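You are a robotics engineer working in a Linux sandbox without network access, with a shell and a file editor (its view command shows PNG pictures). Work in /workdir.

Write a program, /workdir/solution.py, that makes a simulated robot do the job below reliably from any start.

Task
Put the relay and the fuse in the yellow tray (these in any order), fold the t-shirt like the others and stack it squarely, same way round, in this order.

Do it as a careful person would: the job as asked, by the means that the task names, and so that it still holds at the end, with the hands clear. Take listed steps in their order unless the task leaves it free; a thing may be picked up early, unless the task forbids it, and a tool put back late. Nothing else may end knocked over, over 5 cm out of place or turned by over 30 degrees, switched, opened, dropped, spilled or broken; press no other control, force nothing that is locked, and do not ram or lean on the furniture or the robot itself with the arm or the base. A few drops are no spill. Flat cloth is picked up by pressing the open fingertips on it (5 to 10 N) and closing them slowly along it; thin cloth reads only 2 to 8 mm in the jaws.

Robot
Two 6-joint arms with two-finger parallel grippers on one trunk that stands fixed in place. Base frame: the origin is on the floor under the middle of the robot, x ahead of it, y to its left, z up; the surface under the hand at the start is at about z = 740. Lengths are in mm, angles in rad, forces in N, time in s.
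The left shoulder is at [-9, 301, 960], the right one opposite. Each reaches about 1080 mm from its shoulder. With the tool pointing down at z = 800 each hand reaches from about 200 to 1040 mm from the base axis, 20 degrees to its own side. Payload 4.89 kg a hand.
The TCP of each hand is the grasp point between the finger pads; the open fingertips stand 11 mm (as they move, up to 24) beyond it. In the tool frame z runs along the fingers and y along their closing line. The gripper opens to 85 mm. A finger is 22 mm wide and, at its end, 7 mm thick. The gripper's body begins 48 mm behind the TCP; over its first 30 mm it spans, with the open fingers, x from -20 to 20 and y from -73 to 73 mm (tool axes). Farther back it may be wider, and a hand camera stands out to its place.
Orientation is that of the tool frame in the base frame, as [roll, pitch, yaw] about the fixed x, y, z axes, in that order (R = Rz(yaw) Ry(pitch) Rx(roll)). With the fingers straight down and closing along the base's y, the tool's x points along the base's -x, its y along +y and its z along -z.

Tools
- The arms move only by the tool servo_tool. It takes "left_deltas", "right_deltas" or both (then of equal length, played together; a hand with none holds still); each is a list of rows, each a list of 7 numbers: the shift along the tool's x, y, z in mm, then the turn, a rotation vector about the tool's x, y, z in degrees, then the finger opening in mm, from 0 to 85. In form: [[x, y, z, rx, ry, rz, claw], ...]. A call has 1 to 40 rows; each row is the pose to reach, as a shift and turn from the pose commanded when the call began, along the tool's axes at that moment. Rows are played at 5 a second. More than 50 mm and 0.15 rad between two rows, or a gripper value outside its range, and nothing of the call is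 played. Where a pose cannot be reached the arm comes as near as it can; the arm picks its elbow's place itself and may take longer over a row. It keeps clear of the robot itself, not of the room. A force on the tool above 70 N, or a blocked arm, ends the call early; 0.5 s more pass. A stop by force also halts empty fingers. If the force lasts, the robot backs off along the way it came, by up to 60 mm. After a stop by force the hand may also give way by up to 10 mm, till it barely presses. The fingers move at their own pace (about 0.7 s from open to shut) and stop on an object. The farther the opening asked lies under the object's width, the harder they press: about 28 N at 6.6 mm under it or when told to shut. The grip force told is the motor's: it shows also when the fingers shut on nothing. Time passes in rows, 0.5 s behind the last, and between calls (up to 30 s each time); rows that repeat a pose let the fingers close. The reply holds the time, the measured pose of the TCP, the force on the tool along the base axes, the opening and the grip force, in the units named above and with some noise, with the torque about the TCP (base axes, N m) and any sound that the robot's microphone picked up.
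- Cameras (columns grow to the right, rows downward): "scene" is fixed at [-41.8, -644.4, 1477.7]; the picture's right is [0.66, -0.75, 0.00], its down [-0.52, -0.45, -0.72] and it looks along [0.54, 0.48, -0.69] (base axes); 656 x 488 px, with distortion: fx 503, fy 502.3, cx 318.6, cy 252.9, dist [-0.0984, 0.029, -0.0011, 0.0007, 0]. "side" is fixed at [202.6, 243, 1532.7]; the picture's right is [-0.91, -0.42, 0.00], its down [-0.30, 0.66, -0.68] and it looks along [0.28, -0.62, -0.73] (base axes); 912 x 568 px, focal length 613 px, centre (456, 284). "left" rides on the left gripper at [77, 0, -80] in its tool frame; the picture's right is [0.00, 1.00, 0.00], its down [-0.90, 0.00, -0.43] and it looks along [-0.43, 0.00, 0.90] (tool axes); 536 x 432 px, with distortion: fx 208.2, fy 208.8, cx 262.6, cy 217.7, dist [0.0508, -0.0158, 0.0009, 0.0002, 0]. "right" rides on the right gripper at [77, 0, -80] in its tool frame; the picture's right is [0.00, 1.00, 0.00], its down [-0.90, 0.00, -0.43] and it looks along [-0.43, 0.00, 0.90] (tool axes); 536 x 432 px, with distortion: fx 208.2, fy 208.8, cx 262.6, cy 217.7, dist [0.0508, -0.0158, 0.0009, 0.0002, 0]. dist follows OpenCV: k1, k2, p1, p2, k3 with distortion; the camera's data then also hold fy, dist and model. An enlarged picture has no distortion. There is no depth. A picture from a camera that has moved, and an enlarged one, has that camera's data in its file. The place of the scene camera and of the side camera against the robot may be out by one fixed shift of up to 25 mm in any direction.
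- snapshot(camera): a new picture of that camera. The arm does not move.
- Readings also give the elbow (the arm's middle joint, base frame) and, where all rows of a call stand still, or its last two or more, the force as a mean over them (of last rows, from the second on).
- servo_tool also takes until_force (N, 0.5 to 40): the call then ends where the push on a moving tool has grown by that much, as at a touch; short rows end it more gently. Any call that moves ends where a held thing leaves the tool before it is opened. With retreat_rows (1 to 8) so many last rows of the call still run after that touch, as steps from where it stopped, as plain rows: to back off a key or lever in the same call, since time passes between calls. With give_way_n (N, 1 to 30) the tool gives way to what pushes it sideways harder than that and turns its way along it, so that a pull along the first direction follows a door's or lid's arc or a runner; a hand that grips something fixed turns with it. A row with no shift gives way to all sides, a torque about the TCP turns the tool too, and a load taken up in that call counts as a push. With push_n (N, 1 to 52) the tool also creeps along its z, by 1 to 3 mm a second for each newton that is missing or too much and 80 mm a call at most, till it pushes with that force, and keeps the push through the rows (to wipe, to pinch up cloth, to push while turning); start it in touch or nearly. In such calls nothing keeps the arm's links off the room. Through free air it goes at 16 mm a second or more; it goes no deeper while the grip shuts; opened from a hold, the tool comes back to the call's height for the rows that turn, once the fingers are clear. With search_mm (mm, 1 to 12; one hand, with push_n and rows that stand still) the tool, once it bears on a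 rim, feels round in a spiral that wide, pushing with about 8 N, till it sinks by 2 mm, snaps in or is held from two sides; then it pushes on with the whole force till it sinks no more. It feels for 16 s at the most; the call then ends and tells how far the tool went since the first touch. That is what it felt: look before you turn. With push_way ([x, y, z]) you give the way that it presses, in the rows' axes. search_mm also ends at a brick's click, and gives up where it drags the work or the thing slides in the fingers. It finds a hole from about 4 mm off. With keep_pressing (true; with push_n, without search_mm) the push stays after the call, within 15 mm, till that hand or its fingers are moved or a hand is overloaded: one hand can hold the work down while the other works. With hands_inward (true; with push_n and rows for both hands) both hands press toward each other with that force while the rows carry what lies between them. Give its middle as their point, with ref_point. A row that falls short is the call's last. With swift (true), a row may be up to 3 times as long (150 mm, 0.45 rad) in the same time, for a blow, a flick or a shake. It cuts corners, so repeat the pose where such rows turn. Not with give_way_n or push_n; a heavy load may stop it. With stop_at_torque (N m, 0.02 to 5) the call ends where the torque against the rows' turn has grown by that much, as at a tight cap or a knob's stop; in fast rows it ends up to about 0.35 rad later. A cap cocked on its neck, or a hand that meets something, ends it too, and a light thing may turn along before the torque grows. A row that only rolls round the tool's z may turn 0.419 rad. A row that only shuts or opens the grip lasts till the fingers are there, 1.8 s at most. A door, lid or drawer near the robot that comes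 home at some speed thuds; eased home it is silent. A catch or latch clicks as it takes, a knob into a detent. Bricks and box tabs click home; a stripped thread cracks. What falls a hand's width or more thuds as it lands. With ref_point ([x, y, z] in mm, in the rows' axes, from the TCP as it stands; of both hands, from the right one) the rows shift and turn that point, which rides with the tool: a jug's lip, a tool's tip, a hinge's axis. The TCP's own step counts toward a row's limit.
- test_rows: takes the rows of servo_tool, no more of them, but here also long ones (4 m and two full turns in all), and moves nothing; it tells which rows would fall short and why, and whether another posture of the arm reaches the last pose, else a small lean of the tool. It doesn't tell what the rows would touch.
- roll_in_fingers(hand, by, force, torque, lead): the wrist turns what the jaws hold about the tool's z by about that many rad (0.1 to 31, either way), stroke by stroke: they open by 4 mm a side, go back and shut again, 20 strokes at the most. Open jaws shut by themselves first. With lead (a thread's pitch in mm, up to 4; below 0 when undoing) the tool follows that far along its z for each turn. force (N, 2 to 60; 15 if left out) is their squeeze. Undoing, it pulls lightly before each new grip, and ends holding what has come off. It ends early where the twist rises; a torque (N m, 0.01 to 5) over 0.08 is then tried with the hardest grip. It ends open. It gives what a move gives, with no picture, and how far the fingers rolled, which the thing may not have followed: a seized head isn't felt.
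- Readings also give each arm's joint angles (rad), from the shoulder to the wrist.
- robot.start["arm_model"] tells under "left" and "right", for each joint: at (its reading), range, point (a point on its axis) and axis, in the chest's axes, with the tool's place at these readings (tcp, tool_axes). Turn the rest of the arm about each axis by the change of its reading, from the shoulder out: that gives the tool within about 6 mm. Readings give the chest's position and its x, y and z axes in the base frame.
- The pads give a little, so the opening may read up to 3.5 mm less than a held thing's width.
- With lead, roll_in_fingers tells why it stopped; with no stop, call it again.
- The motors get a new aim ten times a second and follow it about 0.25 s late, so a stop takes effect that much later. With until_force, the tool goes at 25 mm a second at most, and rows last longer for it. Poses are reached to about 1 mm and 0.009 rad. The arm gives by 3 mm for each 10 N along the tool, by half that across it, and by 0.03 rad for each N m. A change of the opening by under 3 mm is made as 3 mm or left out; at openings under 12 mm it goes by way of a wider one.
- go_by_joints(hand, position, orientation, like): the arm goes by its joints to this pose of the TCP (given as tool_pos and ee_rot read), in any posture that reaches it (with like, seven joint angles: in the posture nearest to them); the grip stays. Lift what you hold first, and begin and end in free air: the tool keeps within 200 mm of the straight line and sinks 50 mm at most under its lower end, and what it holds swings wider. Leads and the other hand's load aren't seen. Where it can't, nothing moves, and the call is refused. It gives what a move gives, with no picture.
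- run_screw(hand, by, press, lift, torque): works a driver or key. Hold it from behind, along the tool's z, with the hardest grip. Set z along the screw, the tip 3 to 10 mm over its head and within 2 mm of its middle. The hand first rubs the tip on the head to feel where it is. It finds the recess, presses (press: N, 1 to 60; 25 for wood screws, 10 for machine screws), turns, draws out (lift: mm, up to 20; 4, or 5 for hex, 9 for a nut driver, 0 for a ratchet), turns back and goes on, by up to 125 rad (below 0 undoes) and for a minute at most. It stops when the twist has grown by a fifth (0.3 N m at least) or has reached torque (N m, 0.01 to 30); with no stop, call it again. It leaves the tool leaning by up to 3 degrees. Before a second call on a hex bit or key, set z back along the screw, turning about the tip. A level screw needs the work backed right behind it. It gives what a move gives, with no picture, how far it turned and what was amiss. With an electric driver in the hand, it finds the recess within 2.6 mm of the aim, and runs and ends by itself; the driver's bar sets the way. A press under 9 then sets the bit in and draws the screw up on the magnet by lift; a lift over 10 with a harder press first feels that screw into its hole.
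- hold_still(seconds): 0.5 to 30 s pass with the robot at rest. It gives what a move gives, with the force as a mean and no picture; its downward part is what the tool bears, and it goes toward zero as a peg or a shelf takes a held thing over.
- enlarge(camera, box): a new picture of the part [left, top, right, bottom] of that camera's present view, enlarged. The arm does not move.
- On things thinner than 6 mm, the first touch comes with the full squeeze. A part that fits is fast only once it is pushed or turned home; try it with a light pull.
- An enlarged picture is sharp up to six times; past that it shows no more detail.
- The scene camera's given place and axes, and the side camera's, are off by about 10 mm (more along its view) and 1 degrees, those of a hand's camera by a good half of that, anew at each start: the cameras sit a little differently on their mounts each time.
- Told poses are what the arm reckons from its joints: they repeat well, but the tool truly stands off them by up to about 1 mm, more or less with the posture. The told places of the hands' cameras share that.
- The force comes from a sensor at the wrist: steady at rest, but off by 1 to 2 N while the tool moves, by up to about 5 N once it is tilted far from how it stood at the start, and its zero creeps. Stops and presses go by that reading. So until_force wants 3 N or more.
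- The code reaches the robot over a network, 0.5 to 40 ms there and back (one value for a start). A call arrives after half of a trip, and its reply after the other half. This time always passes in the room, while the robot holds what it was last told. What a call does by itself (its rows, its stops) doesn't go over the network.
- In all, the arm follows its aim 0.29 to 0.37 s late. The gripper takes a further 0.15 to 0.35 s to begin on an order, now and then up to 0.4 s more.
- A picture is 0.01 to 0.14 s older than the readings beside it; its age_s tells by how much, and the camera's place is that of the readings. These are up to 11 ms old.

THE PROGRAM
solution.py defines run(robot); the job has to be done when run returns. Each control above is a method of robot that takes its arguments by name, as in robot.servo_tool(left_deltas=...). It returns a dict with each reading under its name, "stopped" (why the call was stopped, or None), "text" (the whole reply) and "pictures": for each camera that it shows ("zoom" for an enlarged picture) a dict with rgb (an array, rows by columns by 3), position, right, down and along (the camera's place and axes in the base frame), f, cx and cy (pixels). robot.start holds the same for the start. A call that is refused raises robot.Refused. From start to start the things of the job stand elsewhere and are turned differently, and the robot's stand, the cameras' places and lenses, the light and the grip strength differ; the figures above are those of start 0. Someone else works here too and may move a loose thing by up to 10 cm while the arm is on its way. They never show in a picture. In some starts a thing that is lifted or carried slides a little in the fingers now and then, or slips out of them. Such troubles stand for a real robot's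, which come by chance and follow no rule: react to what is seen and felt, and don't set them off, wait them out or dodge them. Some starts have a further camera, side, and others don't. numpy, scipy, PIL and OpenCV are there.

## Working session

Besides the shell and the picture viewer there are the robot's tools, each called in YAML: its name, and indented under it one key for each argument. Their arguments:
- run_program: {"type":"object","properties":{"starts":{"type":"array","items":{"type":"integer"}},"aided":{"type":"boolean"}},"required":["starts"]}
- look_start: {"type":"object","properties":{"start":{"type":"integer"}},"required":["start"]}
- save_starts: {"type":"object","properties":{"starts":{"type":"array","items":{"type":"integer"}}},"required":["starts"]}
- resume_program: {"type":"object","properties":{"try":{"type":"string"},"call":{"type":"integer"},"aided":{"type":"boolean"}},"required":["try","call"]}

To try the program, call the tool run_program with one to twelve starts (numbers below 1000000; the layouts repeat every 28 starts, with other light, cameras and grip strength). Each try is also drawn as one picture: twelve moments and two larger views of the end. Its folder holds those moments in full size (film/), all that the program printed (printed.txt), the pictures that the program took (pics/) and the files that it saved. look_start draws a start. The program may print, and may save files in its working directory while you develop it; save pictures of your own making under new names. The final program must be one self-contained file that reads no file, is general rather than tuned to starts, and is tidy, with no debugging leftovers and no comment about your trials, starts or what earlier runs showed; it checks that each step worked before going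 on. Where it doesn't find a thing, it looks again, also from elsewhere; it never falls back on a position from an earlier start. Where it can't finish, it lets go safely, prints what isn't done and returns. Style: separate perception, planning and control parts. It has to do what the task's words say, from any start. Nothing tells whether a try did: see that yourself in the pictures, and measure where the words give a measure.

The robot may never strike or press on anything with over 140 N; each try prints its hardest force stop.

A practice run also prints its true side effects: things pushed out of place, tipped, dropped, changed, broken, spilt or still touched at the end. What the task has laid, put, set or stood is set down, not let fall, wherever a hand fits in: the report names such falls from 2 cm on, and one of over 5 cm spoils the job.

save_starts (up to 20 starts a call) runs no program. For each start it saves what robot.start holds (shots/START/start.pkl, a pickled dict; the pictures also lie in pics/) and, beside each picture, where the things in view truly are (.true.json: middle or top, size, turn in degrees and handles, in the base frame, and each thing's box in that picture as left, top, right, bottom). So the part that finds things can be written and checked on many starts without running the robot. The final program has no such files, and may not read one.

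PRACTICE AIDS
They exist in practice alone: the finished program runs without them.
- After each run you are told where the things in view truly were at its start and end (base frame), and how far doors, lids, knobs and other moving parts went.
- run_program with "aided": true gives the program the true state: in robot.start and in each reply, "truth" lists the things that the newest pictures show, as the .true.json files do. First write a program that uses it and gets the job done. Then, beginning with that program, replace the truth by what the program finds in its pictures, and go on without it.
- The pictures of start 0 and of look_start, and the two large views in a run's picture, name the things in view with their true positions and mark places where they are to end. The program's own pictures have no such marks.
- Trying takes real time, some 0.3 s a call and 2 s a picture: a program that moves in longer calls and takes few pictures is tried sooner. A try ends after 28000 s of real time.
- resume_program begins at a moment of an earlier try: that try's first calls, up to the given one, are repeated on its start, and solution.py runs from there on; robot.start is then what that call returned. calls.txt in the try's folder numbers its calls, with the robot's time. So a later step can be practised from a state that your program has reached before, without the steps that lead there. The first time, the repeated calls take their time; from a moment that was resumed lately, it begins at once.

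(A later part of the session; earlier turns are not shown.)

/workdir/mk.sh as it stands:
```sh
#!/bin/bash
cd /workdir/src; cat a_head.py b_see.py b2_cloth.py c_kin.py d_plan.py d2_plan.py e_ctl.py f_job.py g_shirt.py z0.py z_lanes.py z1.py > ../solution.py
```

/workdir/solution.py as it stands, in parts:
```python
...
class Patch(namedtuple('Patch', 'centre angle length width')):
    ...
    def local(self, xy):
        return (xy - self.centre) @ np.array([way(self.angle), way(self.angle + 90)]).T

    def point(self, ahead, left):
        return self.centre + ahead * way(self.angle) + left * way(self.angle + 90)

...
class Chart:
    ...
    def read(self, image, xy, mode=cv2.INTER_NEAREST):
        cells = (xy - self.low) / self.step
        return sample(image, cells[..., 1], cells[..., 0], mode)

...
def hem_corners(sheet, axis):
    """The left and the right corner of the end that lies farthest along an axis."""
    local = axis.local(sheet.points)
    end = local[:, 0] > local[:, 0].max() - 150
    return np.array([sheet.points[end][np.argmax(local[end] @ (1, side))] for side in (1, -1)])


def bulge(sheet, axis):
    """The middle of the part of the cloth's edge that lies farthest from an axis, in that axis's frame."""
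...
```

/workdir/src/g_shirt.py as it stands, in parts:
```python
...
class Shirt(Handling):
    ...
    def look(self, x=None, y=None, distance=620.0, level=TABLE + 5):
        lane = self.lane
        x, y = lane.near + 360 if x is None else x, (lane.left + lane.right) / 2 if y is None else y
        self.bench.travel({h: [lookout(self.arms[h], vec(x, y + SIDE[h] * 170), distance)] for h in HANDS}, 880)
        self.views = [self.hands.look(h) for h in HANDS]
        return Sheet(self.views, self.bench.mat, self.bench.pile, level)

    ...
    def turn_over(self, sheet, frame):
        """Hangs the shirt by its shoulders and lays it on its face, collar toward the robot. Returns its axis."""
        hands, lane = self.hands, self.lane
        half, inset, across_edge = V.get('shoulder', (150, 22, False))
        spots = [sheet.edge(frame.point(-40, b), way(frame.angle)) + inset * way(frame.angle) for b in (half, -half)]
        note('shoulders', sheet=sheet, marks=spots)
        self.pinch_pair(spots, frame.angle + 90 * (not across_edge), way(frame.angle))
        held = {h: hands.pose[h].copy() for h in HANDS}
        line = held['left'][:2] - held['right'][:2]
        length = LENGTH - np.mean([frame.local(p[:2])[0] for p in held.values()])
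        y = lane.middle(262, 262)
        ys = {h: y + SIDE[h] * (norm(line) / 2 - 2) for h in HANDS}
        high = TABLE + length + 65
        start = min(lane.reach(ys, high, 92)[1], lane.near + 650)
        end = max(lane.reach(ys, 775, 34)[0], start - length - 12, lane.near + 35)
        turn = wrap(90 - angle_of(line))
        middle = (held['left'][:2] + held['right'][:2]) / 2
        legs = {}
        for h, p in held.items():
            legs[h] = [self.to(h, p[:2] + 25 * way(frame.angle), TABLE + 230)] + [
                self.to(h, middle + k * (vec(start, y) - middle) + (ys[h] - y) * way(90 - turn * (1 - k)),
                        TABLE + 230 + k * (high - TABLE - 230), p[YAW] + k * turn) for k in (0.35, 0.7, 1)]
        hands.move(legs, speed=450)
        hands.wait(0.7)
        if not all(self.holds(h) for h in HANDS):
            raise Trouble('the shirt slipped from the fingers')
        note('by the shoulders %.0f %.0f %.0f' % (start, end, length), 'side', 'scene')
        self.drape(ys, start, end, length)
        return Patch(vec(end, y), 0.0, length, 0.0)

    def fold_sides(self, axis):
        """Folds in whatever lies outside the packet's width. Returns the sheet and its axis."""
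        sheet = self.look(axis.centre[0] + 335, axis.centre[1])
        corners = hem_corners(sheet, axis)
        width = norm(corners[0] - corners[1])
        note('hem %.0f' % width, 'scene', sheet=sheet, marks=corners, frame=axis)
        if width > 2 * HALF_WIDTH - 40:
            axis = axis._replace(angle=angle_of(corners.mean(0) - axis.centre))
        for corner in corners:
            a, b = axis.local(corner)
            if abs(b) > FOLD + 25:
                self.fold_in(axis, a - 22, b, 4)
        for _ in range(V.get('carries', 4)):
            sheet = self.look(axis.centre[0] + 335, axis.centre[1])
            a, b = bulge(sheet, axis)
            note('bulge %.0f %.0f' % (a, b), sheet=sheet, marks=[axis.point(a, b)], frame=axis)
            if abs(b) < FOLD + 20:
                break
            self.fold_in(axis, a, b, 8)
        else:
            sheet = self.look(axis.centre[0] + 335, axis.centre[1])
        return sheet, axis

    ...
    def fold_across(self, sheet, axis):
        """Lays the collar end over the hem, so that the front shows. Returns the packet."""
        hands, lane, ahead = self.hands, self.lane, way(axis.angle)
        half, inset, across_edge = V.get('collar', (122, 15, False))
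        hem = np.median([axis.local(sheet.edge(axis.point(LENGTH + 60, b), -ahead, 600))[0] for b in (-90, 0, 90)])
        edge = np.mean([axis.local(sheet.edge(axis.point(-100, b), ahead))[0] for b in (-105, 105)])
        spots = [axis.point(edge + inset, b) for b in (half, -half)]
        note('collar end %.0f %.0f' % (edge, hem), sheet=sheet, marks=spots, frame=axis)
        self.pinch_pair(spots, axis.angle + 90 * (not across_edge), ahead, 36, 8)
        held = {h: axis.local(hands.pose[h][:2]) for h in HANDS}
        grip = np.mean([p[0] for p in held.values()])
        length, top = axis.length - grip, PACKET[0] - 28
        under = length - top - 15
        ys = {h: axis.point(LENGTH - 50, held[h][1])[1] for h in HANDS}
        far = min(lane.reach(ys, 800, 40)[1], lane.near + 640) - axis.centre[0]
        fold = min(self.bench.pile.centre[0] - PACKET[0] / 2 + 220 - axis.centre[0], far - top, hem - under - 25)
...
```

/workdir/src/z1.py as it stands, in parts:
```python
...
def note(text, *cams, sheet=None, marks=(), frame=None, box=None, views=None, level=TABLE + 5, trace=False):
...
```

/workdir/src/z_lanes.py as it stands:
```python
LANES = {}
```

```bash
cd /workdir; cat src/z0.py src/z1.py src/c_kin.py
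```

```text
KEYS = {0: [560, -25, 1050, 502, -565, 1117], 1: [383, -62, 1113, 480, -558, 1068], 2: [638, 226, 1049, 556, -229, 1064], 3: [506, 244, 1079, 567, -197, 1069], 4: [546, 124, 1056, 604, -276, 1097], 5: [546, 517, 1119, 551, -104, 1058], 6: [530, 181, 1099, 519, -213, 1116], 7: [591, 174, 1121, 672, -291, 1043], 8: [514, 581, 1062, 474, 24, 1105], 9: [597, 214, 1060, 630, -242, 1038], 10: [472, -50, 1111, 432, -557, 1077], 11: [469, -73, 1048, 499, -524, 1020], 12: [648, 323, 1036, 638, -259, 1074], 13: [565, 285, 1021, 539, -152, 1068], 14: [680, 237, 1048, 616, -215, 1035], 15: [635, 132, 1042, 614, -402, 1076], 16: [715, 296, 1018, 625, -314, 1036], 17: [601, 253, 1121, 664, -253, 1064], 18: [626, 283, 1099, 539, -269, 1059], 19: [633, 495, 1062, 548, -119, 1101], 20: [600, 312, 1086, 535, -168, 1107], 21: [510, 232, 1084, 537, -294, 1030], 22: [635, 249, 1089, 545, -132, 1115], 23: [506, 242, 1020, 621, -192, 1054], 24: [652, 241, 1045, 538, -156, 1125], 25: [590, 118, 1108, 652, -378, 1045], 26: [604, 406, 1083, 554, -86, 1082], 27: [573, 194, 1035, 629, -308, 1029]}


import time, json, traceback
LOG = open('log.txt', 'a')
def log(*a): print(*a, file=LOG, flush=True)
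np.set_printoptions(precision=1, suppress=True, linewidth=200)
V = {}; D = dict(t0=time.time(), k=0, T=None, cap=4200)
class Abort(BaseException): pass
class Spy:
    def __init__(s, r): s.r = r; s.start = r.start; s.Refused = r.Refused; s.n = 0; s.take(r.start)
    def take(s, o):
        for t in o.get('truth') or []:
            if t['name'] == 'orange t-shirt' and 'own_corners' in t: D['T'] = t
    def __getattr__(s, k):
        def f(**a):
            if time.time() - D['t0'] > D['cap']: raise Abort()
            o = getattr(s.r, k)(**a); s.n += 1; s.take(o)
            if o.get('stopped'): log('   stop', s.n, o['stopped'][:150])
            if 'out of reach' in o.get('text', ''): log('   short', s.n, o['text'][:400])
            return o
        return f
def overlay(sheet, views, level, lines, marks):
    ims = [sample(v.rgb, *v.project(sheet.xy, level)) for v in views]; im = ims[0]
    if len(views) > 1:
        k0, k1 = (v.kinds(sheet.xy, level) for v in views)
        use = ((sheet.xy[..., 1] < (views[0].position[1] + views[1].position[1]) / 2) & (k1 != 0)) | (k0 == 0); im[use] = ims[1][use]
    sc = 2; im = cv2.resize(np.clip(im * .88, 0, 255).astype('u1')[::-1, ::-1, ::-1].copy(), None, fx=sc, fy=sc); H, W = sheet.mask.shape
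    px = lambda p: np.round((np.c_[W - 1 - (p[:, 1] - sheet.low[1]) / sheet.step, H - 1 - (p[:, 0] - sheet.low[0]) / sheet.step] + .5) * sc - .5).astype('i4')
    for pts, col in lines: cv2.polylines(im, [px(np.array(pts))], False, col, 1, cv2.LINE_AA)
    for m in marks: cv2.circle(im, tuple(int(x) for x in px(np.array([m]))[0]), 4, (0, 255, 0), 1, cv2.LINE_AA)
    if D['T']:
        for i, c in enumerate(D['T']['own_corners'] + [D['T']['neck']]): cv2.putText(im, '0123n'[i], tuple(int(x) for x in px(np.array([c[:2]]))[0] + (-4, 4)), 0, .4, (0, 0, 0), 1)
    return im
def note(text, *cams, sheet=None, marks=(), frame=None, box=None, views=None, level=TABLE + 5, trace=False):
    hands = D['hands']; o = hands.reading
    for c in cams:
        if c in hands.robot.start['pictures'] and not D.get('standin'): hands.robot.snapshot(camera=c)
    log(f"[#{hands.robot.n} t={o['clock']:.1f} real={time.time() - D['t0']:.0f}] {text} |".replace('np.float64', '').replace('array', ''), *[f"{h[0].upper()} {' '.join('%.0f' % x for x in hands.pose[h][:6])} F{','.join('%.0f' % x for x in o[h + '_contact_force'])} g{o[h + '_finger_gap']}" for h in HANDS if hands.pose[h][GAP] < 80])
    if D['T'] and (cams or sheet): log('      ~', *[','.join('%.0f' % x for x in c) for c in D['T']['own_corners'] + [D['T']['neck']]], 'top', round(D['T']['top_z']))
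    if trace: log(traceback.format_exc()[-900:])
    if sheet is not None:
        lines = [(sheet.outline(sheet.mask), (90, 40, 0))]
        if frame is not None and frame.length == 0: lines.append(([frame.point(*p) for p in np.vstack([SLEEVE, neckline(22), SLEEVE[::-1] * (1, -1)])], (255, 255, 255)))
        elif frame is not None: lines += [([frame.point(0, b), frame.point(660, b)], (255, 255, 255)) for b in (143, -143)]
        if box is not None: lines.append((np.vstack([box.corners()] * 2), (255, 255, 255)))
        im = overlay(sheet, views or sheet.views, level, lines, marks); cv2.putText(im, f'#{hands.robot.n} {text[:40]}', (4, 14), 0, .5, (0, 0, 0), 1); cv2.imwrite(f"n{D['k']:02d}.jpg", im); D['k'] += 1
_init = Sheet.__init__
def _init2(s, views, *a): s.views = views; _init(s, views, *a)
Sheet.__init__ = _init2
def judge_face(view, frame):
    strength = neckline_strength(view, frame); up = strength > .03
    if D['T']:
        c = np.array(D['T']['own_corners'])[:, :2]; r, l = (c[2], c[3]) if D.get('standin') else (c[3], c[2])
        up = (r - l) @ across(-way(frame.angle)) > 0
        if D.get('standin'): up = (c[3] - c[2]) @ across(-way(frame.angle)) < 0
    log('   face', up, round(float(strength), 4), np.r_[frame.centre, frame.angle].tolist()); return up
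_shut, _press, _move = Handling.shut, Handling.press, Hands.move
def shut2(s, *a, **k): note('down'); _shut(s, *a, **k); note('shut')
def move2(s, *legs, **k):
    try: _move(s, *legs, **k)
    except Trouble as t:
        if 'no room' in str(t):
            start = dict(s.pose)
            for leg in legs:
                g = leg[0] if isinstance(leg, tuple) else leg; d = densify(s.arms, {h: [start[h]] + list(g.get(h, [])) for h in HANDS}, 30.); start.update({h: p[-1] for h, p in d.items()})
                sh = {h: s.arms[h].shape(d[h]) for h in HANDS}; ld = link_distance(sh['left'][1], sh['right'][1])
                log('WHY', [(h, sh[h][0].min().round(), d[h][sh[h][0].argmin()].round().tolist(), 'low', ((sh[h][1][:, 2:7, :, 2].min(2) - Arm.RADII[2:7]).min() - TABLE).round(), 'wall', wall_room(sh[h][1], s.wall).min().round()) for h in HANDS], ld.min().round(), [d[h][ld.argmin()].round().tolist() for h in HANDS])
        raise
Handling.shut, Hands.move = shut2, move2
def setup(robot):
    D['standin'] = 'WORLD' in globals(); robot = Spy(robot); hands = D['hands'] = Hands(robot); b = Bench(hands)
    key = min(KEYS, key=lambda k: norm(vec(*KEYS[k]) - (robot.start['left_tool_pos'] + robot.start['right_tool_pos']))); V.update(LANES.get(key, {})); log('layout', key, V)
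    return hands, b
def guarded(f):
    try: f()
    except Abort: log('ABORT')
    except Exception: log(traceback.format_exc())
def run(robot):
    hands, b = setup(robot)
    def job():
        views = b.explore(); log('mat', b.mat, '\ntray', b.tray, '\npile', b.pile)
        try: Parts(b).stow_all(views)
        except Trouble as t: log('PARTS', t)
        note('parts done'); Shirt(b).fold_and_stack(); note('done')
    guarded(job)
def flat(robot):
    hands, b = setup(robot)
    def job():
        b.explore(); [t['p'].__setitem__(slice(0, 2), WORLD.tray[:2]) for t in WORLD.things.values()]; s = Shirt(b); y = s.lane.middle(300, 300)
        WORLD.c.flat((s.lane.near - 130, y), 0, True); WORLD.c.set(WORLD.c.x + [0, 0, 46]); hands.wait(1); sheet = s.look(); fit, frame = find_collar(sheet)[0]; note('collar %.2f' % fit, sheet=sheet, frame=frame); judge_face(s.views[0], frame)
        s.stack(s.fold_across(*s.fold_sides(s.turn_over(sheet, frame))))
    guarded(job)

# ======================================================================================
# Planning: arm geometry and paths
# ======================================================================================
# A hand's pose is [x, y, z, yaw, lean x, lean y, gap]. At yaw 0 the fingers close along y; the
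# lean is the level direction in which the fingers point, scaled by their angle from straight down.
YAW, LEAN, GAP = 3, slice(4, 6), 6
FINGERS_DOWN = np.diag([-1.0, 1.0, -1.0])


def pose(xy, z, yaw, gap, lean=(0.0, 0.0)):
    return vec(xy[0], xy[1], z, yaw, lean[0], lean[1], gap)


def shifted(p, dz=0.0, gap=None, xy=None):
    q = p.copy()
    q[2] += dz
    if gap is not None:
        q[GAP] = gap
    if xy is not None:
        q[:2] = xy
    return q


def lean_rotation(lean):
    return Rotation.from_rotvec(np.c_[lean[:, 1], -lean[:, 0], np.zeros(len(lean))], degrees=True)


def tool_axes(poses):
    spin = Rotation.from_rotvec(np.outer(poses[:, YAW], UP), degrees=True)
    return (lean_rotation(poses[:, LEAN]) * spin).as_matrix() @ FINGERS_DOWN


def fingertip(gap):
    """How far the fingertips stand beyond the TCP."""
    return 24.0 - 13.0 * (gap / 85.0) ** 2


class Arm:
    """Closed-form geometry of one arm."""
    UPPER, FORE, OFFSET, WRIST, HAND = 425.0, 392.0, 134.0, 100.0, 242.0
    NEAREST, FARTHEST, SPIN = 245.0, 797.0, 163.0
    RADII = vec(62, 60, 45, 44, 44, 44, 22, 16, 16)

    def __init__(self, name, start):
        self.name, self.side = name, SIDE[name]
        self.base = vec(*start['chest position']) + start['arm_model'][name]['point'][0]

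    def heading(self, point):
        d = point[..., :2] - self.base[:2]
        return angle_of(d) + self.side * np.degrees(np.arcsin(np.minimum(1, self.OFFSET / norm(d, axis=-1))))

    def wrist(self, points, pointing):
        """The wrist's two joints, the arm's level direction and the link between the joints."""
        outer = points - self.HAND * pointing
        a = np.radians(self.heading(outer))
        ahead = np.stack([np.cos(a), np.sin(a), 0 * a], -1)
        link = unit(np.cross(pointing, np.cross(UP, ahead)))
        return outer - self.WRIST * link, outer, ahead, link

    def stretch(self, points, lean):
        """Distance from the shoulder to the wrist."""
        tilt = np.radians(norm(lean, axis=-1, keepdims=True))
        pointing = np.concatenate([unit(lean) * np.sin(tilt), -np.cos(tilt)], -1)
        inner, _, ahead, _ = self.wrist(points, pointing)
        d = inner - self.base
        out = (d * ahead).sum(-1)
        return np.where((out < 120) & (d[..., 2] < 350), out, np.hypot(out, d[..., 2]))

    def leaned(self, poses):
        """The poses with as much more lean along the arm as it takes to reach them."""
        extra = np.arange(-50.0, 101.0, 2.0)
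        a = np.radians(self.heading(poses))
        ahead = np.c_[np.cos(a), np.sin(a)]
        leans = poses[:, None, LEAN] + extra[:, None] * ahead[:, None]
        length = self.stretch(poses[:, None, :3], leans)
        miss = np.maximum(np.maximum(length - self.FARTHEST, self.NEAREST - length) - 0.01, 0)
        out = poses.copy()
        out[:, LEAN] = leans[np.arange(len(poses)), np.argmin(10 * miss + abs(extra), 1)]
        return out

    def shape(self, poses):
        """Room left to the arm's limits at each pose, and its links as line segments."""
        axes, p = tool_axes(poses), poses[:, :3]
        x, y, z = axes[..., 0], axes[..., 1], axes[..., 2]
        inner, outer, ahead, link = self.wrist(p, z)
        out, rise = ((inner - self.base) * ahead).sum(1), inner[:, 2] - self.base[2]
        length = np.hypot(out, rise)
        bend = np.clip((self.UPPER ** 2 + length ** 2 - self.FORE ** 2) / (2 * self.UPPER * length), -1, 1)
        lift = (np.arctan2(rise, out) + np.arccos(bend))[:, None]
        elbow = self.base + self.UPPER * (np.cos(lift) * ahead + np.sin(lift) * UP)
        inward = -self.side * np.cross(UP, ahead)
        spin = np.degrees(np.arctan2(-(y * link).sum(1), -(x * link).sum(1)))
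        turned = poses[:, YAW] - angle_of(ahead)
        spin = turned + wrap(spin - turned)
        back = elbow + 138 * inward
        trunk = np.maximum(self.side * back[:, 1] - 170, back[:, 0] - 60)
        room = np.min([self.FARTHEST + 8 - length, length - self.NEAREST + 30, 3 * (self.SPIN - abs(spin)), trunk], 0)
        half = poses[:, GAP, None]
        links = [(self.base + 138 * inward, back), (back, elbow), (elbow, inner - 127 * inward),
                 (inner - 165 * inward, inner - 30 * inward), (inner - 30 * link, outer - 30 * link),
                 (outer - 25 * z, p - 85 * z), (p + 77 * x - 12 * y - 90 * z, p + 77 * x + 12 * y - 90 * z)]
        links += [(p + s * (0.3 * half + 30) * y - 45 * z, p + s * (half / 2 + 2) * y + 6 * z) for s in (1, -1)]
        return room, np.stack([np.stack(ends, 1) for ends in links], 1)

    def pose_of(self, position, axes, gap):
        pointing = axes[:, 2]
        lean = unit(pointing[:2]) * np.degrees(np.arctan2(norm(pointing[:2]), -pointing[2]))
        level = lean_rotation(lean[None]).as_matrix()[0].T @ axes @ FINGERS_DOWN
        heading = self.heading(position - self.HAND * pointing)
        return pose(position, position[2], heading + wrap(angle_of(level[:, 0]) - heading), gap, lean)


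def link_distance(first, second):
    """Least gap between the links of two arms, pose by pose."""
    a, b = first[:, :, None], second[:, None]
    u, v, w = a[..., 1, :] - a[..., 0, :], b[..., 1, :] - b[..., 0, :], a[..., 0, :] - b[..., 0, :]
    uu, uv, vv, uw, vw = ((i * j).sum(-1) for i, j in ((u, u), (u, v), (v, v), (u, w), (v, w)))
    s = np.clip((uv * vw - vv * uw) / (uu * vv - uv * uv + 1e-6), 0, 1)
    t = np.clip((uv * s + vw) / vv, 0, 1)
    s = np.clip((uv * t - uw) / uu, 0, 1)
    gaps = norm(w + s[..., None] * u - t[..., None] * v, axis=-1) - Arm.RADII[:, None] - Arm.RADII
    return gaps.min((1, 2))


def wall_room(links, wall):
    """Room between an arm and the wall behind the table, pose by pose."""
    return wall - 10 - (links[..., 0].max(2) + Arm.RADII).max(1)


def spare_room(arms, paths, wall):
    """Least room to any limit or to the other arm along paths of equal length; below 0 is no good."""
    (room_l, links_l), (room_r, links_r) = (arms[h].shape(paths[h]) for h in HANDS)
    low = min((links[:, 2:7, :, 2].min(2) - Arm.RADII[2:7]).min() for links in (links_l, links_r)) - TABLE - 22
    return min(room_l.min() + 40 * (room_l.min() > 0), room_r.min() + 40 * (room_r.min() > 0), 3 * low,
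               link_distance(links_l, links_r).min() - 25, 2 * min(wall_room(k, wall).min() for k in (links_l, links_r)))


def densify(arms, waypoints, step=12.0):
    """Closely spaced, reachable poses through waypoints that both hands pass together."""
    count = max(len(w) for w in waypoints.values())
    full = {h: np.array(list(w) + [w[-1]] * (count - len(w))) for h, w in waypoints.items()}
    scale = vec(1, 1, 1, 4, 4, 4, 0.3)
    lengths = np.max([norm(np.diff(w, axis=0) * scale, axis=1) for w in full.values()], 0)
    marks = [i + np.arange(n) / n for i, n in enumerate(np.maximum(1, np.ceil(lengths / step)).astype(int))]
    marks = np.concatenate(marks + [[count - 1]])
    return {h: arms[h].leaned(np.stack([np.interp(marks, np.arange(count), c) for c in w.T], 1))
            for h, w in full.items()}


def timed(paths, speed, turn_rate=95.0, ramp=0.5):
    """Poses a fifth of a second apart along dense paths, easing in and out."""
    spans = np.max([np.maximum(norm(np.diff(p[:, :3], axis=0), axis=1) / speed,
                               norm(np.diff(p[:, 3:6], axis=0), axis=1) / turn_rate) for p in paths.values()], 0)
    clock = np.r_[0, np.cumsum(np.maximum(spans, 1e-4))]
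    count = max(1, int(np.ceil((clock[-1] + min(ramp, clock[-1])) / 0.2)))
    middles = (np.arange(count) + 0.5) * 0.2
    pace = np.minimum(1, np.minimum(middles, middles[::-1]) / ramp)
    marks = np.cumsum(pace) / pace.sum() * clock[-1]
    return {h: np.stack([np.interp(marks, clock, c) for c in p.T], 1) for h, p in paths.items()}
```

```bash
cd /workdir; python3 - <<'E'
s=open('src/g_shirt.py').read()
old=s[s.index("        edge = np.mean([axis.local(sheet.edge(axis.point(-100, b), ahead))[0]"):s.index("        note('collar end")]
new='''        local = axis.local(sheet.points)
        edge = local[:, 0].min()
        sides = np.percentile(local[local[:, 0] < edge + 75, 1], (99.5, 0.5))
        half = np.clip((sides[0] - sides[1]) / 2 - 21, 104, half)
        spots = [sheet.edge(axis.point(-100, sides.mean() + b), ahead) + inset * ahead for b in (half, -half)]
'''
s=s.replace(old,new)
s=s.replace("self.look(axis.centre[0] + 335, axis.centre[1])","self.look(axis.centre[0] + 310, axis.centre[1], 650)")
s=s.replace("start - length - 12, lane.near + 35)","start - length - 12, lane.near + 45)")
open('src/g_shirt.py','w').write(s)
open('src/z_lanes.py','w').write("""LANES = {6: {}, 22: dict(shoulder=(192, 22, False)), 18: dict(slow=True), 24: dict(shoulder=(192, 22, False), side=True),
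         16: dict(shoulder=(135, 22, False)), 2: dict(shoulder=(192, 22, False))}
""")
E
sed -i 's/cap=4200/cap=3500/' src/z1.py; ./mk.sh; sed -n 1,60p sim/run.py | head -80; (time python3 sim/run.py solution.py 22,24 aided=1 Lg=20 film=2 init=flat) 2>&1 | tail -5; grep -v '~\|down\|shut' /tmp/s/22/log.txt | cut -c1-170 | tail -30
```

```text
"""run.py prog.py starts [k=v ...]"""
import sys, os, runpy, shutil, traceback, time, io, contextlib, multiprocessing as mp
os.environ['OPENBLAS_NUM_THREADS'] = os.environ['OMP_NUM_THREADS'] = '1'
sys.path.insert(0, '/workdir/sim')
import numpy as np, cv2; cv2.setNumThreads(1)
import world
def one(a):
    prog, st, kw = a; kw = dict(kw); out = f"/tmp/{kw.pop('tag', 's')}/{st}"; shutil.rmtree(out, True); os.makedirs(out + '/pics'); os.chdir(out); t = time.time()
    world.World.film_dt = kw.pop('film', 1.5); init = kw.pop('init', None); kw.setdefault('Lg', 32)
    w = world.World(st, out, **kw); buf = io.StringIO(); err = ''
    with contextlib.redirect_stdout(buf):
        try:
            g = runpy.run_path(prog, {'WORLD': w}); g[init or 'run'](w)
        except Exception: err = traceback.format_exc()[-700:]
    open('printed.txt', 'w').write(buf.getvalue() + err); w.frames.append(w.film()); fr = w.frames
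    for p in range(0, len(fr), 30):
        f = fr[p:p + 30]; f += [f[0] * 0] * (-len(f) % 6); cv2.imwrite(f'film{p // 30}.jpg', np.vstack([np.hstack(f[i:i + 6]) for i in range(0, len(f), 6)])[..., ::-1])
    c = np.array([*w.c.x.mean(0)[:2], 760]); cv2.imwrite('end.png', w.view(c + [-150, 0, 330], c, 190, 400, 400, np.array([1., 0, 0]))[..., ::-1]); np.save('x.npy', w.c.x)
    return f"{st}: {w.verdict()} real {time.time() - t:.0f} {w.notes[:6]} {err}"
if __name__ == '__main__':
    starts = [x for a in sys.argv[2].split(',') for x in (range(int(a.split('-')[0]), int(a.split('-')[1]) + 1) if '-' in a else [int(a)])]
    def val(v):
        try: return eval(v, {'__builtins__': {}})
        except Exception: return v
    kw = {a.split('=')[0]: val(a.split('=')[1]) for a in sys.argv[3:]}; prog = f'/tmp/prog{os.getpid()}.py'; shutil.copy(sys.argv[1], prog)
    with mp.Pool(2, maxtasksperchild=1) as p:
        for r in p.imap(one, [(prog, s, kw) for s in starts]): print(r.replace("'", ''), flush=True)
24: {ok: False, edges: [71.0, -37.0, 93.0, -15.0], top: 56, fill: 0.84, front: True, neck: [217.0, 10.0], tray: [True, True], t: 126, awake: 107, clear: 62} real 57 [(3.6, cloth on tray), (6.6, cloth on tray), (9.6, cloth on tray), (12.6, cloth on tray), (14.7, cloth on wall), (121.1, cloth on reel)] 

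real	1m3.864s
user	1m57.914s
sys	0m0.561s
layout 22 {'shoulder': (192, 22, False)}
[#10 t=6.7 real=4] collar 0.79 |
   face True 0.0793 [753.2121903638882, -121.51700798736894, 179.48832958050653]
[#10 t=6.7 real=4] shoulders |
[#15 t=16.5 real=8] by the shoulders 875 277 586 | L 875 93 1391 1 51 -12 F-0,0,-1 g8.0 R 875 -245 1391 1 44 2 F-0,0,-0 g8.0
[#16 t=20.0 real=10] draped | L 277 93 775 1 0 0 F0,0,0 g8.0 R 277 -245 775 1 -20 -3 F0,0,0 g8.0
[#20 t=23.6 real=11] hem 471 |
[#24 t=31.6 real=13] carried | L 814 -35 780 -91 0 -0 F-0,0,0 g8.0
[#29 t=41.0 real=18] carried | L 814 -35 865 -91 0 -0 F0,0,-0 g32.0 R 810 -144 780 89 0 0 F0,-0,0 g8.0
[#33 t=44.9 real=20] bulge 231 245 |
[#38 t=53.4 real=24] carried | L 492 -37 780 -91 0 -0 F0,1,1 g16.0
[#42 t=57.3 real=26] bulge 121 -193 |
[#47 t=65.2 real=30] carried | L 377 -176 780 -91 0 -0 F0,-0,0 g16.0
[#51 t=69.1 real=32] bulge 371 167 |
[#56 t=76.6 real=35] carried | L 633 33 780 -91 0 -0 F0,0,1 g16.0
[#60 t=80.4 real=37] bulge 451 170 |
[#65 t=88.0 real=41] carried | L 713 31 780 -91 0 -0 F0,0,0 g16.0
[#69 t=91.8 real=43] collar end -46 576 |
[#73 t=98.2 real=46] cross [[-8.0, 60.0], [4.0, 244.0], [244.0, 356.0], [416.0, 212.0], [553.0, 62.0], [588.0, 28.0]] | L 248 8 766 -1 0 -0 F0,0,7 g4.0 R 273 -188 768 -1 
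[#74 t=100.6 real=47] lifted | L 283 7 1008 -1 0 0 F0,-0,-1 g4.0 R 278 -188 1008 -1 0 0 F0,-0,-1 g8.0
[#75 t=104.5 real=49] folded | L 867 -7 792 -1 4 -1 F-0,-0,0 g4.0 R 862 -203 792 -1 0 0 F0,-0,0 g8.0
[#79 t=107.9 real=51] packet Patch(centre=([ 723.9, -105.8]), angle=(-9.396136733007951), length=(356.2507136489132), width=(309.8044524943025)) planned [706.9 -86.9] |
[#88 t=118.2 real=57] tow 90 Patch(centre=([ 503., -576.]), angle=(1.3463423579484166), length=372.0, width=286.0) 28.0 | R 607 -202 765 -9 0 -0 F-0,-1,7 g28.0
[#89 t=121.1 real=59] half way | R 589 -481 864 -4 0 0 F-0,0,-0 g28.0
[#90 t=123.8 real=61] there | R 406 -692 821 1 0 0 F0,1,0 g28.0
[#94 t=126.9 real=63] stacked |
```

run_program:
  starts: [6,22,18,24,16,2]
  aided: true

```text
start 6: the program ran to its end; ended at 258 s after 171 calls; force stops 0; side effects: ts shirt is still touched; picture: runs/013_start6/film.png
truly, at the start (base frame, mm): relay middle [239.0, 64.0, 758.0], turned -3.0 degrees; yellow tray top [490.0, 205.0, 744.0], turned -90.0 degrees; fuse middle [478.0, 36.0, 765.0], turned -135.0 degrees; orange t-shirt middle [570.0, -234.0, 785.0], its own corners (two of the hem, then the upper outer ends) [[572.0, -222.0, 795.0], [484.0, -240.0, 741.0], [548.0, -218.0, 741.0], [564.0, -359.0, 741.0]], the middle of its top edge [563.0, -272.0, 744.0], 13% lying open; yellow tray middle [490.0, 205.0, 755.0], turned -90.0 degrees; wire reel middle [800.0, 235.0, 763.0], turned -90.0 degrees
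truly, at the end (base frame, mm): relay middle [522.0, 208.0, 762.0], turned 0.0 degrees; yellow tray top [490.0, 205.0, 744.0], turned -90.0 degrees; fuse middle [459.0, 205.0, 769.0], turned -107.0 degrees; orange t-shirt middle [794.0, 46.0, 911.0], its own corners (two of the hem, then the upper outer ends) [[851.0, 33.0, 742.0], [790.0, -261.0, 742.0], [767.0, 49.0, 741.0], [814.0, 131.0, 1203.0]], the middle of its top edge [728.0, 24.0, 1049.0], 16% lying open
truly, parts that move: link knob turns from -45 (shut) to 45 (open) degrees: -45 at the start, -45 to -45 on the way, -45 at the end
Starting the shirt over: a move was cut short: stopped in row 4 (left hand): the held thing left the tool; the commanded pose is now the measured one.
Starting the shirt over: the arms have no room for a move.

start 22: the program ran to its end; ended at 247 s after 154 calls; force stops 0; side effects: ts shirt is still touched; picture: runs/013_start22/film.png
truly, at the start (base frame, mm): relay middle [290.0, 170.0, 758.0], turned 12.0 degrees; yellow tray top [540.0, 255.0, 744.0], turned -90.0 degrees; fuse middle [391.0, 82.0, 765.0], turned 89.0 degrees; orange t-shirt middle [590.0, -113.0, 785.0], its own corners (two of the hem, then the upper outer ends) [[593.0, -101.0, 795.0], [503.0, -109.0, 741.0], [570.0, -95.0, 741.0], [570.0, -237.0, 741.0]], the middle of its top edge [579.0, -150.0, 744.0], 13% lying open; yellow tray middle [540.0, 255.0, 755.0], turned -90.0 degrees; wire reel middle [850.0, 285.0, 763.0], turned -90.0 degrees
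truly, at the end (base frame, mm): relay middle [578.0, 254.0, 762.0], turned 0.0 degrees; yellow tray top [540.0, 255.0, 744.0], turned -90.0 degrees; fuse middle [505.0, 251.0, 769.0], turned 118.0 degrees; orange t-shirt middle [528.0, 56.0, 1088.0], its own corners (two of the hem, then the upper outer ends) [[558.0, 64.0, 1543.0], [580.0, 2.0, 1113.0], [463.0, 93.0, 772.0], [582.0, 73.0, 986.0]], the middle of its top edge [525.0, 15.0, 832.0], 9% lying open; yellow tray middle [540.0, 255.0, 755.0], turned -90.0 degrees
truly, parts that move: link knob turns from -45 (shut) to 45 (open) degrees: -45 at the start, -45 to -45 on the way, -45 at the end

start 18: the program ran to its end; ended at 238 s after 170 calls; force stops 0; side effects: none; picture: runs/013_start18/film.png
truly, at the start (base frame, mm): relay middle [377.0, 116.0, 758.0], turned 152.0 degrees; yellow tray top [590.0, 205.0, 744.0], turned -90.0 degrees; fuse middle [448.0, 91.0, 765.0], turned 22.0 degrees; orange t-shirt middle [687.0, -250.0, 785.0], its own corners (two of the hem, then the upper outer ends) [[684.0, -238.0, 795.0], [610.0, -290.0, 741.0], [660.0, -244.0, 741.0], [732.0, -367.0, 741.0]], the middle of its top edge [696.0, -287.0, 744.0], 13% lying open; yellow tray middle [590.0, 205.0, 755.0], turned -90.0 degrees; link knob middle [632.0, 580.0, 830.0], turned to -45.0 degrees (shut -45.0, open 45.0); black plug middle [515.0, 443.0, 746.0], turned -90.0 degrees; blue plug middle [475.0, 455.0, 746.0], turned -90.0 degrees; wire reel middle [900.0, 235.0, 763.0], turned -90.0 degrees; brown plug middle [435.0, 455.0, 746.0], turned -90.0 degrees
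truly, at the end (base frame, mm): relay middle [627.0, 205.0, 762.0], turned 180.0 degrees; yellow tray top [590.0, 205.0, 744.0], turned -90.0 degrees; fuse middle [546.0, 206.0, 769.0], turned 47.0 degrees; orange t-shirt middle [569.0, -662.0, 779.0], its own corners (two of the hem, then the upper outer ends) [[524.0, -506.0, 742.0], [565.0, -705.0, 792.0], [695.0, -722.0, 786.0], [663.0, -379.0, 761.0]], the middle of its top edge [766.0, -646.0, 743.0], 44% lying open; folded orange t-shirt middle [564.0, -697.0, 769.0], turned -93.0 degrees; wire reel middle [850.0, -765.0, 763.0], turned -90.0 degrees; link knob middle [632.0, 580.0, 830.0], turned to -45.0 degrees (shut -45.0, open 45.0)
truly, parts that move: link knob turns from -45 (shut) to 45 (open) degrees: -45 at the start, -45 to -45 on the way, -45 at the end

start 24: the program ran to its end; ended at 251 s after 162 calls; force stops 1, the hardest at 70 N; side effects: ts shirt is still touched; picture: runs/013_start24/film.png
truly, at the start (base frame, mm): relay middle [269.0, 185.0, 758.0], turned -145.0 degrees; yellow tray top [490.0, 205.0, 744.0], turned -90.0 degrees; fuse middle [319.0, 136.0, 765.0], turned -176.0 degrees; orange t-shirt middle [588.0, -281.0, 785.0], its own corners (two of the hem, then the upper outer ends) [[586.0, -269.0, 795.0], [508.0, -314.0, 741.0], [562.0, -273.0, 741.0], [622.0, -401.0, 741.0]], the middle of its top edge [594.0, -319.0, 744.0], 13% lying open; wire reel middle [800.0, 235.0, 763.0], turned -90.0 degrees; yellow tray middle [490.0, 205.0, 755.0], turned -90.0 degrees; link knob middle [532.0, 580.0, 830.0], turned to -45.0 degrees (shut -45.0, open 45.0); black plug middle [415.0, 443.0, 746.0], turned -90.0 degrees
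truly, at the end (base frame, mm): relay middle [527.0, 205.0, 762.0], turned 90.0 degrees; yellow tray top [490.0, 205.0, 744.0], turned -90.0 degrees; fuse middle [451.0, 205.0, 769.0], turned 132.0 degrees; orange t-shirt middle [798.0, -190.0, 1031.0], its own corners (two of the hem, then the upper outer ends) [[866.0, 31.0, 769.0], [781.0, -285.0, 744.0], [799.0, -507.0, 1226.0], [800.0, 33.0, 1222.0]], the middle of its top edge [813.0, -208.0, 998.0], 18% lying open
truly, parts that move: link knob turns from -45 (shut) to 45 (open) degrees: -45 at the start, -45 to -45 on the way, -45 at the end
Starting the shirt over: the arms have no room for a move.
Starting the shirt over: a move was cut short: stopped in row 6 (right hand): the force on the tool passed its limit at 70 N (the readings are from after the stop); the commanded pose is now the measured one.

start 16: the program ran to its end; ended at 246 s after 159 calls; force stops 0; side effects: ts shirt is still touched; picture: runs/013_start16/film.png
truly, at the start (base frame, mm): relay middle [523.0, 38.0, 758.0], turned 123.0 degrees; yellow tray top [690.0, 205.0, 744.0], turned -90.0 degrees; fuse middle [539.0, 212.0, 765.0], turned 28.0 degrees; orange t-shirt middle [716.0, -181.0, 785.0], its own corners (two of the hem, then the upper outer ends) [[719.0, -169.0, 795.0], [630.0, -186.0, 741.0], [695.0, -165.0, 741.0], [709.0, -306.0, 741.0]], the middle of its top edge [709.0, -219.0, 744.0], 13% lying open; yellow tray middle [690.0, 205.0, 755.0], turned -90.0 degrees; black plug middle [615.0, 443.0, 746.0], turned -90.0 degrees; link knob middle [732.0, 580.0, 830.0], turned to -45.0 degrees (shut -45.0, open 45.0); blue plug middle [575.0, 455.0, 746.0], turned -90.0 degrees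; brown plug middle [535.0, 455.0, 746.0], turned -90.0 degrees; green plug middle [495.0, 443.0, 746.0], turned -90.0 degrees; wire reel middle [1000.0, 235.0, 763.0], turned -90.0 degrees; grey plug middle [455.0, 431.0, 746.0], turned -90.0 degrees; folded orange t-shirt middle [644.0, -676.0, 769.0], turned -83.0 degrees
truly, at the end (base frame, mm): relay middle [724.0, 203.0, 762.0], turned 179.0 degrees; yellow tray top [690.0, 205.0, 744.0], turned -90.0 degrees; fuse middle [646.0, 198.0, 769.0], turned 36.0 degrees; orange t-shirt middle [567.0, -213.0, 754.0], its own corners (two of the hem, then the upper outer ends) [[828.0, -353.0, 754.0], [479.0, -584.0, 781.0], [763.0, -306.0, 745.0], [609.0, 115.0, 752.0]], the middle of its top edge [593.0, 6.0, 758.0], 51% lying open; folded orange t-shirt middle [644.0, -676.0, 769.0], turned -83.0 degrees; folded orange t-shirt middle [659.0, -663.0, 749.0], turned -86.0 degrees; yellow tray middle [690.0, 205.0, 755.0], turned -90.0 degrees; grey plug middle [455.0, 431.0, 746.0], turned -90.0 degrees; green plug middle [495.0, 443.0, 746.0], turned -90.0 degrees; brown plug middle [535.0, 455.0, 746.0], turned -90.0 degrees; blue plug middle [575.0, 455.0, 746.0], turned -90.0 degrees; black plug middle [615.0, 443.0, 746.0], turned -90.0 degrees
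truly, parts that move: link knob turns from -45 (shut) to 45 (open) degrees: -45 at the start, -45 to -45 on the way, -45 at the end
Starting the shirt over: the shirt slipped from the fingers.

start 2: the program ran to its end; ended at 238 s after 159 calls; force stops 0; side effects: ts shirt is still touched; picture: runs/013_start2/film.png
truly, at the start (base frame, mm): relay middle [602.0, 146.0, 758.0], turned 168.0 degrees; yellow tray top [790.0, 205.0, 744.0], turned -90.0 degrees; fuse middle [657.0, -46.0, 765.0], turned -28.0 degrees; orange t-shirt middle [885.0, -199.0, 785.0], its own corners (two of the hem, then the upper outer ends) [[889.0, -188.0, 795.0], [798.0, -194.0, 741.0], [865.0, -180.0, 741.0], [862.0, -323.0, 741.0]], the middle of its top edge [873.0, -236.0, 744.0], 13% lying open; yellow tray middle [790.0, 205.0, 755.0], turned -90.0 degrees; grey plug middle [555.0, 431.0, 746.0], turned -90.0 degrees; green plug middle [595.0, 443.0, 746.0], turned -90.0 degrees; brown plug middle [635.0, 455.0, 746.0], turned -90.0 degrees; black plug middle [715.0, 443.0, 746.0], turned -90.0 degrees; blue plug middle [675.0, 455.0, 746.0], turned -90.0 degrees
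truly, at the end (base frame, mm): relay middle [830.0, 204.0, 762.0], turned 179.0 degrees; yellow tray top [790.0, 205.0, 744.0], turned -90.0 degrees; fuse middle [755.0, 203.0, 769.0], turned 1.0 degrees; orange t-shirt middle [556.0, -180.0, 897.0], its own corners (two of the hem, then the upper outer ends) [[594.0, 32.0, 752.0], [531.0, -150.0, 768.0], [568.0, -225.0, 1163.0], [511.0, -43.0, 741.0]], the middle of its top edge [627.0, -172.0, 919.0], 11% lying open
truly, parts that move: link knob turns from -45 (shut) to 45 (open) degrees: -45 at the start, -45 to -45 on the way, -45 at the end
Starting the shirt over: the cloth is out of reach.
```

```bash
cd /workdir; for s in 18 6; do echo == $s; grep -v '~\|\] down\|\] shut' runs/013_start$s/log.txt | cut -c1-190 | grep -v '^  File\|^    \|^$\|^Trace' ; grep 'face' runs/013_start$s/log.txt; done
```

```text
== 18
layout 18 {'slow': True}
mat Patch(centre=array([ 647.5, -287.5]), angle=0.0, length=np.float64(685.0), width=np.float64(1195.0)) 
tray Patch(centre=array([589.7, 204.7]), angle=-0.20978546142578125, length=166.23538208007812, width=127.5474853515625) 
pile Patch(centre=array([ 567.2, -690.6]), angle=np.float64(-4.059180463931402), length=372.0, width=286.0)
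   stop 16 stopped in row 7 (left hand): the force on the tool changed by as much as was asked; the commanded pose now lies on the row's line, as far along as th
   stop 30 stopped in row 7 (left hand): the force on the tool changed by as much as was asked; the commanded pose now lies on the row's line, as far along as th
[#34 t=38.2 real=75] parts done |
[#41 t=50.5 real=349] hung | R 535 0 1550 3 38 22 F-1,-2,-2 g4.4
[#44 t=53.4 real=395] end | R 535 -330 1100 3 0 25 F-1,0,-1 g4.4
[#47 t=54.9 real=421] end | R 535 -400 1035 3 0 25 F-1,-0,-0 g4.4
[#55 t=74.3 real=778] hung | L 535 -325 1550 -46 61 -69 F-3,3,-0 g7.5
[#58 t=77.2 real=854] end | L 535 5 1180 -46 0 -25 F-0,-1,-2 g7.3
[#64 t=89.8 real=1133] stretched | L 890 115 1255 -46 37 -10 F-2,-1,1 g7.3 R 890 -555 1255 55 23 -6 F-0,0,-2 g8.1
[#66 t=93.1 real=1203] draped | L 360 115 775 -46 0 0 F0,-1,1 g6.8 R 360 -555 814 55 -4 4 F0,2,0 g7.5
[#70 t=97.6 real=1237] collar 0.65 Patch(centre=([663.7,  27.2]), angle=(229.99267399032288), length=0, width=0) |
   face True 0.0549 [663.7246624631433, 27.225409197823872, 229.99267399032288]
[#71 t=97.6 real=1238] shoulders |
[#78 t=115.4 real=1491] by the shoulders 940 335 596 | L 940 26 1400 -180 79 -23 F-3,1,1 g3.6 R 940 -270 1400 -0 56 1 F-0,-1,-3 g3.9
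[#80 t=119.4 real=1554] draped | L 335 26 775 -180 0 0 F0,-3,2 g3.1 R 335 -270 775 -0 -12 -1 F2,3,3 g3.9
[#85 t=125.2 real=1612] hem 369 |
[#91 t=134.9 real=1744] carried | R 841 -198 780 90 0 0 F-0,-1,1 g3.9
[#95 t=139.6 real=1794] bulge 273 221 |
[#101 t=149.4 real=1916] carried | L 608 -53 780 -90 0 -0 F0,-0,0 g3.1
[#105 t=154.3 real=1966] bulge 166 -211 |
[#111 t=163.4 real=2086] carried | R 502 -201 780 90 0 0 F0,-0,1 g3.6
[#115 t=168.2 real=2125] bulge 58 188 |
[#121 t=177.1 real=2224] carried | R 394 -20 780 90 0 0 F-0,1,1 g4.7
[#125 t=181.8 real=2271] bulge 459 164 |
[#131 t=190.6 real=2379] carried | L 794 -4 780 -90 0 -0 F-1,-0,0 g3.1
[#135 t=195.3 real=2419] collar end -30 537 |
[#139 t=203.6 real=2570] cross [[24.0, 60.0], [36.0, 272.0], [251.0, 356.0], [423.0, 212.0], [560.0, 62.0], [595.0, 28.0]] | L 376 -10 771 0 0 0 F-1,0,5 g5.7 R 327 -237 767 0 -12 -0 F0,1,4 g
[#142 t=206.1 real=2627] lifted | L 371 -10 1036 0 0 0 F-0,-0,-1 g4.4 R 371 -237 1036 0 0 0 F0,0,-1 g3.6
[#144 t=210.2 real=2706] folded | L 930 -10 792 0 17 -6 F-1,0,1 g4.4 R 930 -237 792 0 0 0 F-1,0,0 g3.6
[#149 t=214.7 real=2752] packet Patch(centre=([ 794.1, -127.1]), angle=(1.887275439029858), length=(372.226015655717), width=(357.1140635528985)) planned [ 772.  -121.8] |
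[#158 t=226.8 real=2872] tow 70 Patch(centre=([ 569.8, -695.3]), angle=(-3.3473723796020085), length=372.0, width=286.0) 8.3 | R 700 -293 771 2 0 0 F0,0,2 g8.3
[#161 t=230.1 real=2934] half way | R 644 -600 864 -1 0 0 F0,0,-1 g8.1
[#164 t=233.2 real=3000] there | R 460 -852 821 -3 0 0 F1,2,0 g8.1
[#170 t=237.4 real=3044] stacked |
[#170 t=237.4 real=3044] done |
   face True 0.0549 [663.7246624631433, 27.225409197823872, 229.99267399032288]
== 6
layout 6 {}
mat Patch(centre=array([ 550. , -297.5]), angle=0.0, length=np.float64(690.0), width=np.float64(1205.0)) 
tray Patch(centre=array([486.7, 207.5]), angle=0.3468812108039856, length=165.43984985351562, width=127.7585220336914) 
pile Patch(centre=array([ 384., -678.]), angle=np.float64(0.033282376993207116), length=372.0, width=286.0)
   stop 16 stopped in row 8 (right hand): the force on the tool changed by as much as was asked; the commanded pose now lies on the row's line, as far along as t
   stop 30 stopped in row 8 (left hand): the force on the tool changed by as much as was asked; the commanded pose now lies on the row's line, as far along as th
[#34 t=42.8 real=79] parts done |
[#41 t=57.8 real=383] hung | R 535 0 1550 6 38 22 F3,1,-1 g5.0
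[#44 t=60.7 real=430] end | R 535 -330 1100 6 0 25 F1,2,-1 g5.0
   stop 49 stopped in row 4 (left hand): the held thing left the tool; the commanded pose is now the measured one
[#50 t=70.9 real=598] TROUBLE a move was cut short: stopped in row 4 (left hand): the held thing left the tool; the commanded pose is now the measured one | L 556 -95 1300 -100 8 -6 F0,0,0 g
, line 1390, in fold_and_stack
<run_path>.Trouble: a move was cut short: stopped in row 4 (left hand): the held thing left the tool; the commanded pose is now the measured one
[#60 t=93.6 real=819] hung | R 535 0 1550 7 38 22 F3,1,-0 g4.3
[#63 t=96.4 real=875] end | R 535 -330 1100 7 0 25 F1,2,-1 g4.3
[#66 t=98.0 real=910] end | R 535 -400 1035 7 0 25 F1,2,-1 g4.3
[#69 t=99.5 real=949] end | R 535 -470 970 7 0 25 F1,2,0 g4.3
[#77 t=113.7 real=1231] hung | L 535 -325 1550 -94 61 -69 F-3,1,5 g3.6
[#80 t=116.6 real=1286] end | L 535 5 1180 -94 0 -25 F-1,-1,1 g3.3
[#86 t=128.2 real=1458] stretched | L 790 117 1255 -94 19 -6 F1,-1,0 g3.3 R 790 -553 1255 95 6 -2 F0,1,-0 g6.3
[#88 t=131.4 real=1523] draped | L 270 117 775 -94 0 0 F1,-0,0 g3.3 R 270 -553 814 95 -10 22 F0,2,-0 g6.3
[#92 t=136.2 real=1568] collar 0.43 Patch(centre=([439.5,  79.4]), angle=(223.92930499123162), length=0, width=0) |
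[#92 t=136.2 real=1568] tip |
[#98 t=146.0 real=1706] hung | R 535 0 1550 -14 38 22 F3,1,-1 g5.0
[#101 t=148.7 real=1769] end | R 535 -330 1180 -14 0 25 F0,2,-0 g3.3
[#108 t=160.9 real=1989] stretched | L 790 117 1255 -67 19 -6 F0,-0,1 g6.3 R 790 -553 1255 -14 6 -2 F0,1,-1 g3.3
[#110 t=164.2 real=2045] draped | L 270 117 775 -67 0 0 F0,-0,0 g6.3 R 270 -553 814 -14 -10 22 F1,2,-0 g3.3
[#114 t=168.7 real=2080] collar 0.41 Patch(centre=([ 798.7, -258.8]), angle=(173.8601387743724), length=0, width=0) |
[#114 t=168.7 real=2080] tip |
[#120 t=178.3 real=2214] hung | R 535 0 1550 -3 38 22 F3,1,-0 g3.6
[#123 t=181.2 real=2257] end | R 535 -330 1100 -3 0 25 F1,2,-0 g3.6
[#130 t=194.1 real=2470] hung | L 535 -325 1550 -74 61 -69 F-4,1,5 g4.3
[#133 t=197.0 real=2529] end | L 535 5 1180 -74 0 -25 F-0,-1,1 g4.0
[#139 t=209.9 real=2734] stretched | L 790 117 1255 -74 19 -6 F0,-1,1 g4.0 R 790 -553 1255 -53 6 -2 F0,1,-1 g5.3
[#141 t=213.2 real=2788] draped | L 270 117 775 -74 0 0 F1,-1,2 g4.0 R 270 -553 814 -53 -10 22 F0,2,0 g5.3
[#145 t=217.7 real=2830] collar 0.43 Patch(centre=([553.7, -55.9]), angle=(209.80951607625508), length=0, width=0) |
[#145 t=217.7 real=2830] tip |
[#150 t=226.5 real=2934] hung | R 535 0 1550 -14 38 22 F3,1,-0 g5.0
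[#153 t=229.4 real=2980] end | R 535 -330 1100 -14 0 25 F1,2,-0 g5.0
[#160 t=241.5 real=3217] hung | L 535 -325 1550 -85 61 -69 F-3,0,5 g7.3
[#163 t=244.4 real=3276] end | L 535 5 1180 -85 0 -25 F-1,-1,1 g6.9
[#169 t=255.9 real=3498] stretched | L 790 117 1255 -85 19 -6 F0,-1,1 g6.9 R 790 -553 1255 106 6 -2 F0,2,-0 g5.6
WHY [('left', np.float64(8.0), [772.0, 117.0, 1192.0, -85.0, 4.0, -1.0, 0.0], 'low', np.float64(76.0), 'wall', np.float64(75.0)), ('right', np.float64(-23.0), [270.0, -553.0, 814.0, 106.0, -
[#170 t=255.9 real=3500] TROUBLE the arms have no room for a move | L 790 117 1255 -85 19 -6 F0,-1,1 g6.9 R 790 -553 1255 106 6 -2 F0,2,-0 g5.6
t, end, 440)
<run_path>.Trouble: the arms have no room for a move
ABORT
```

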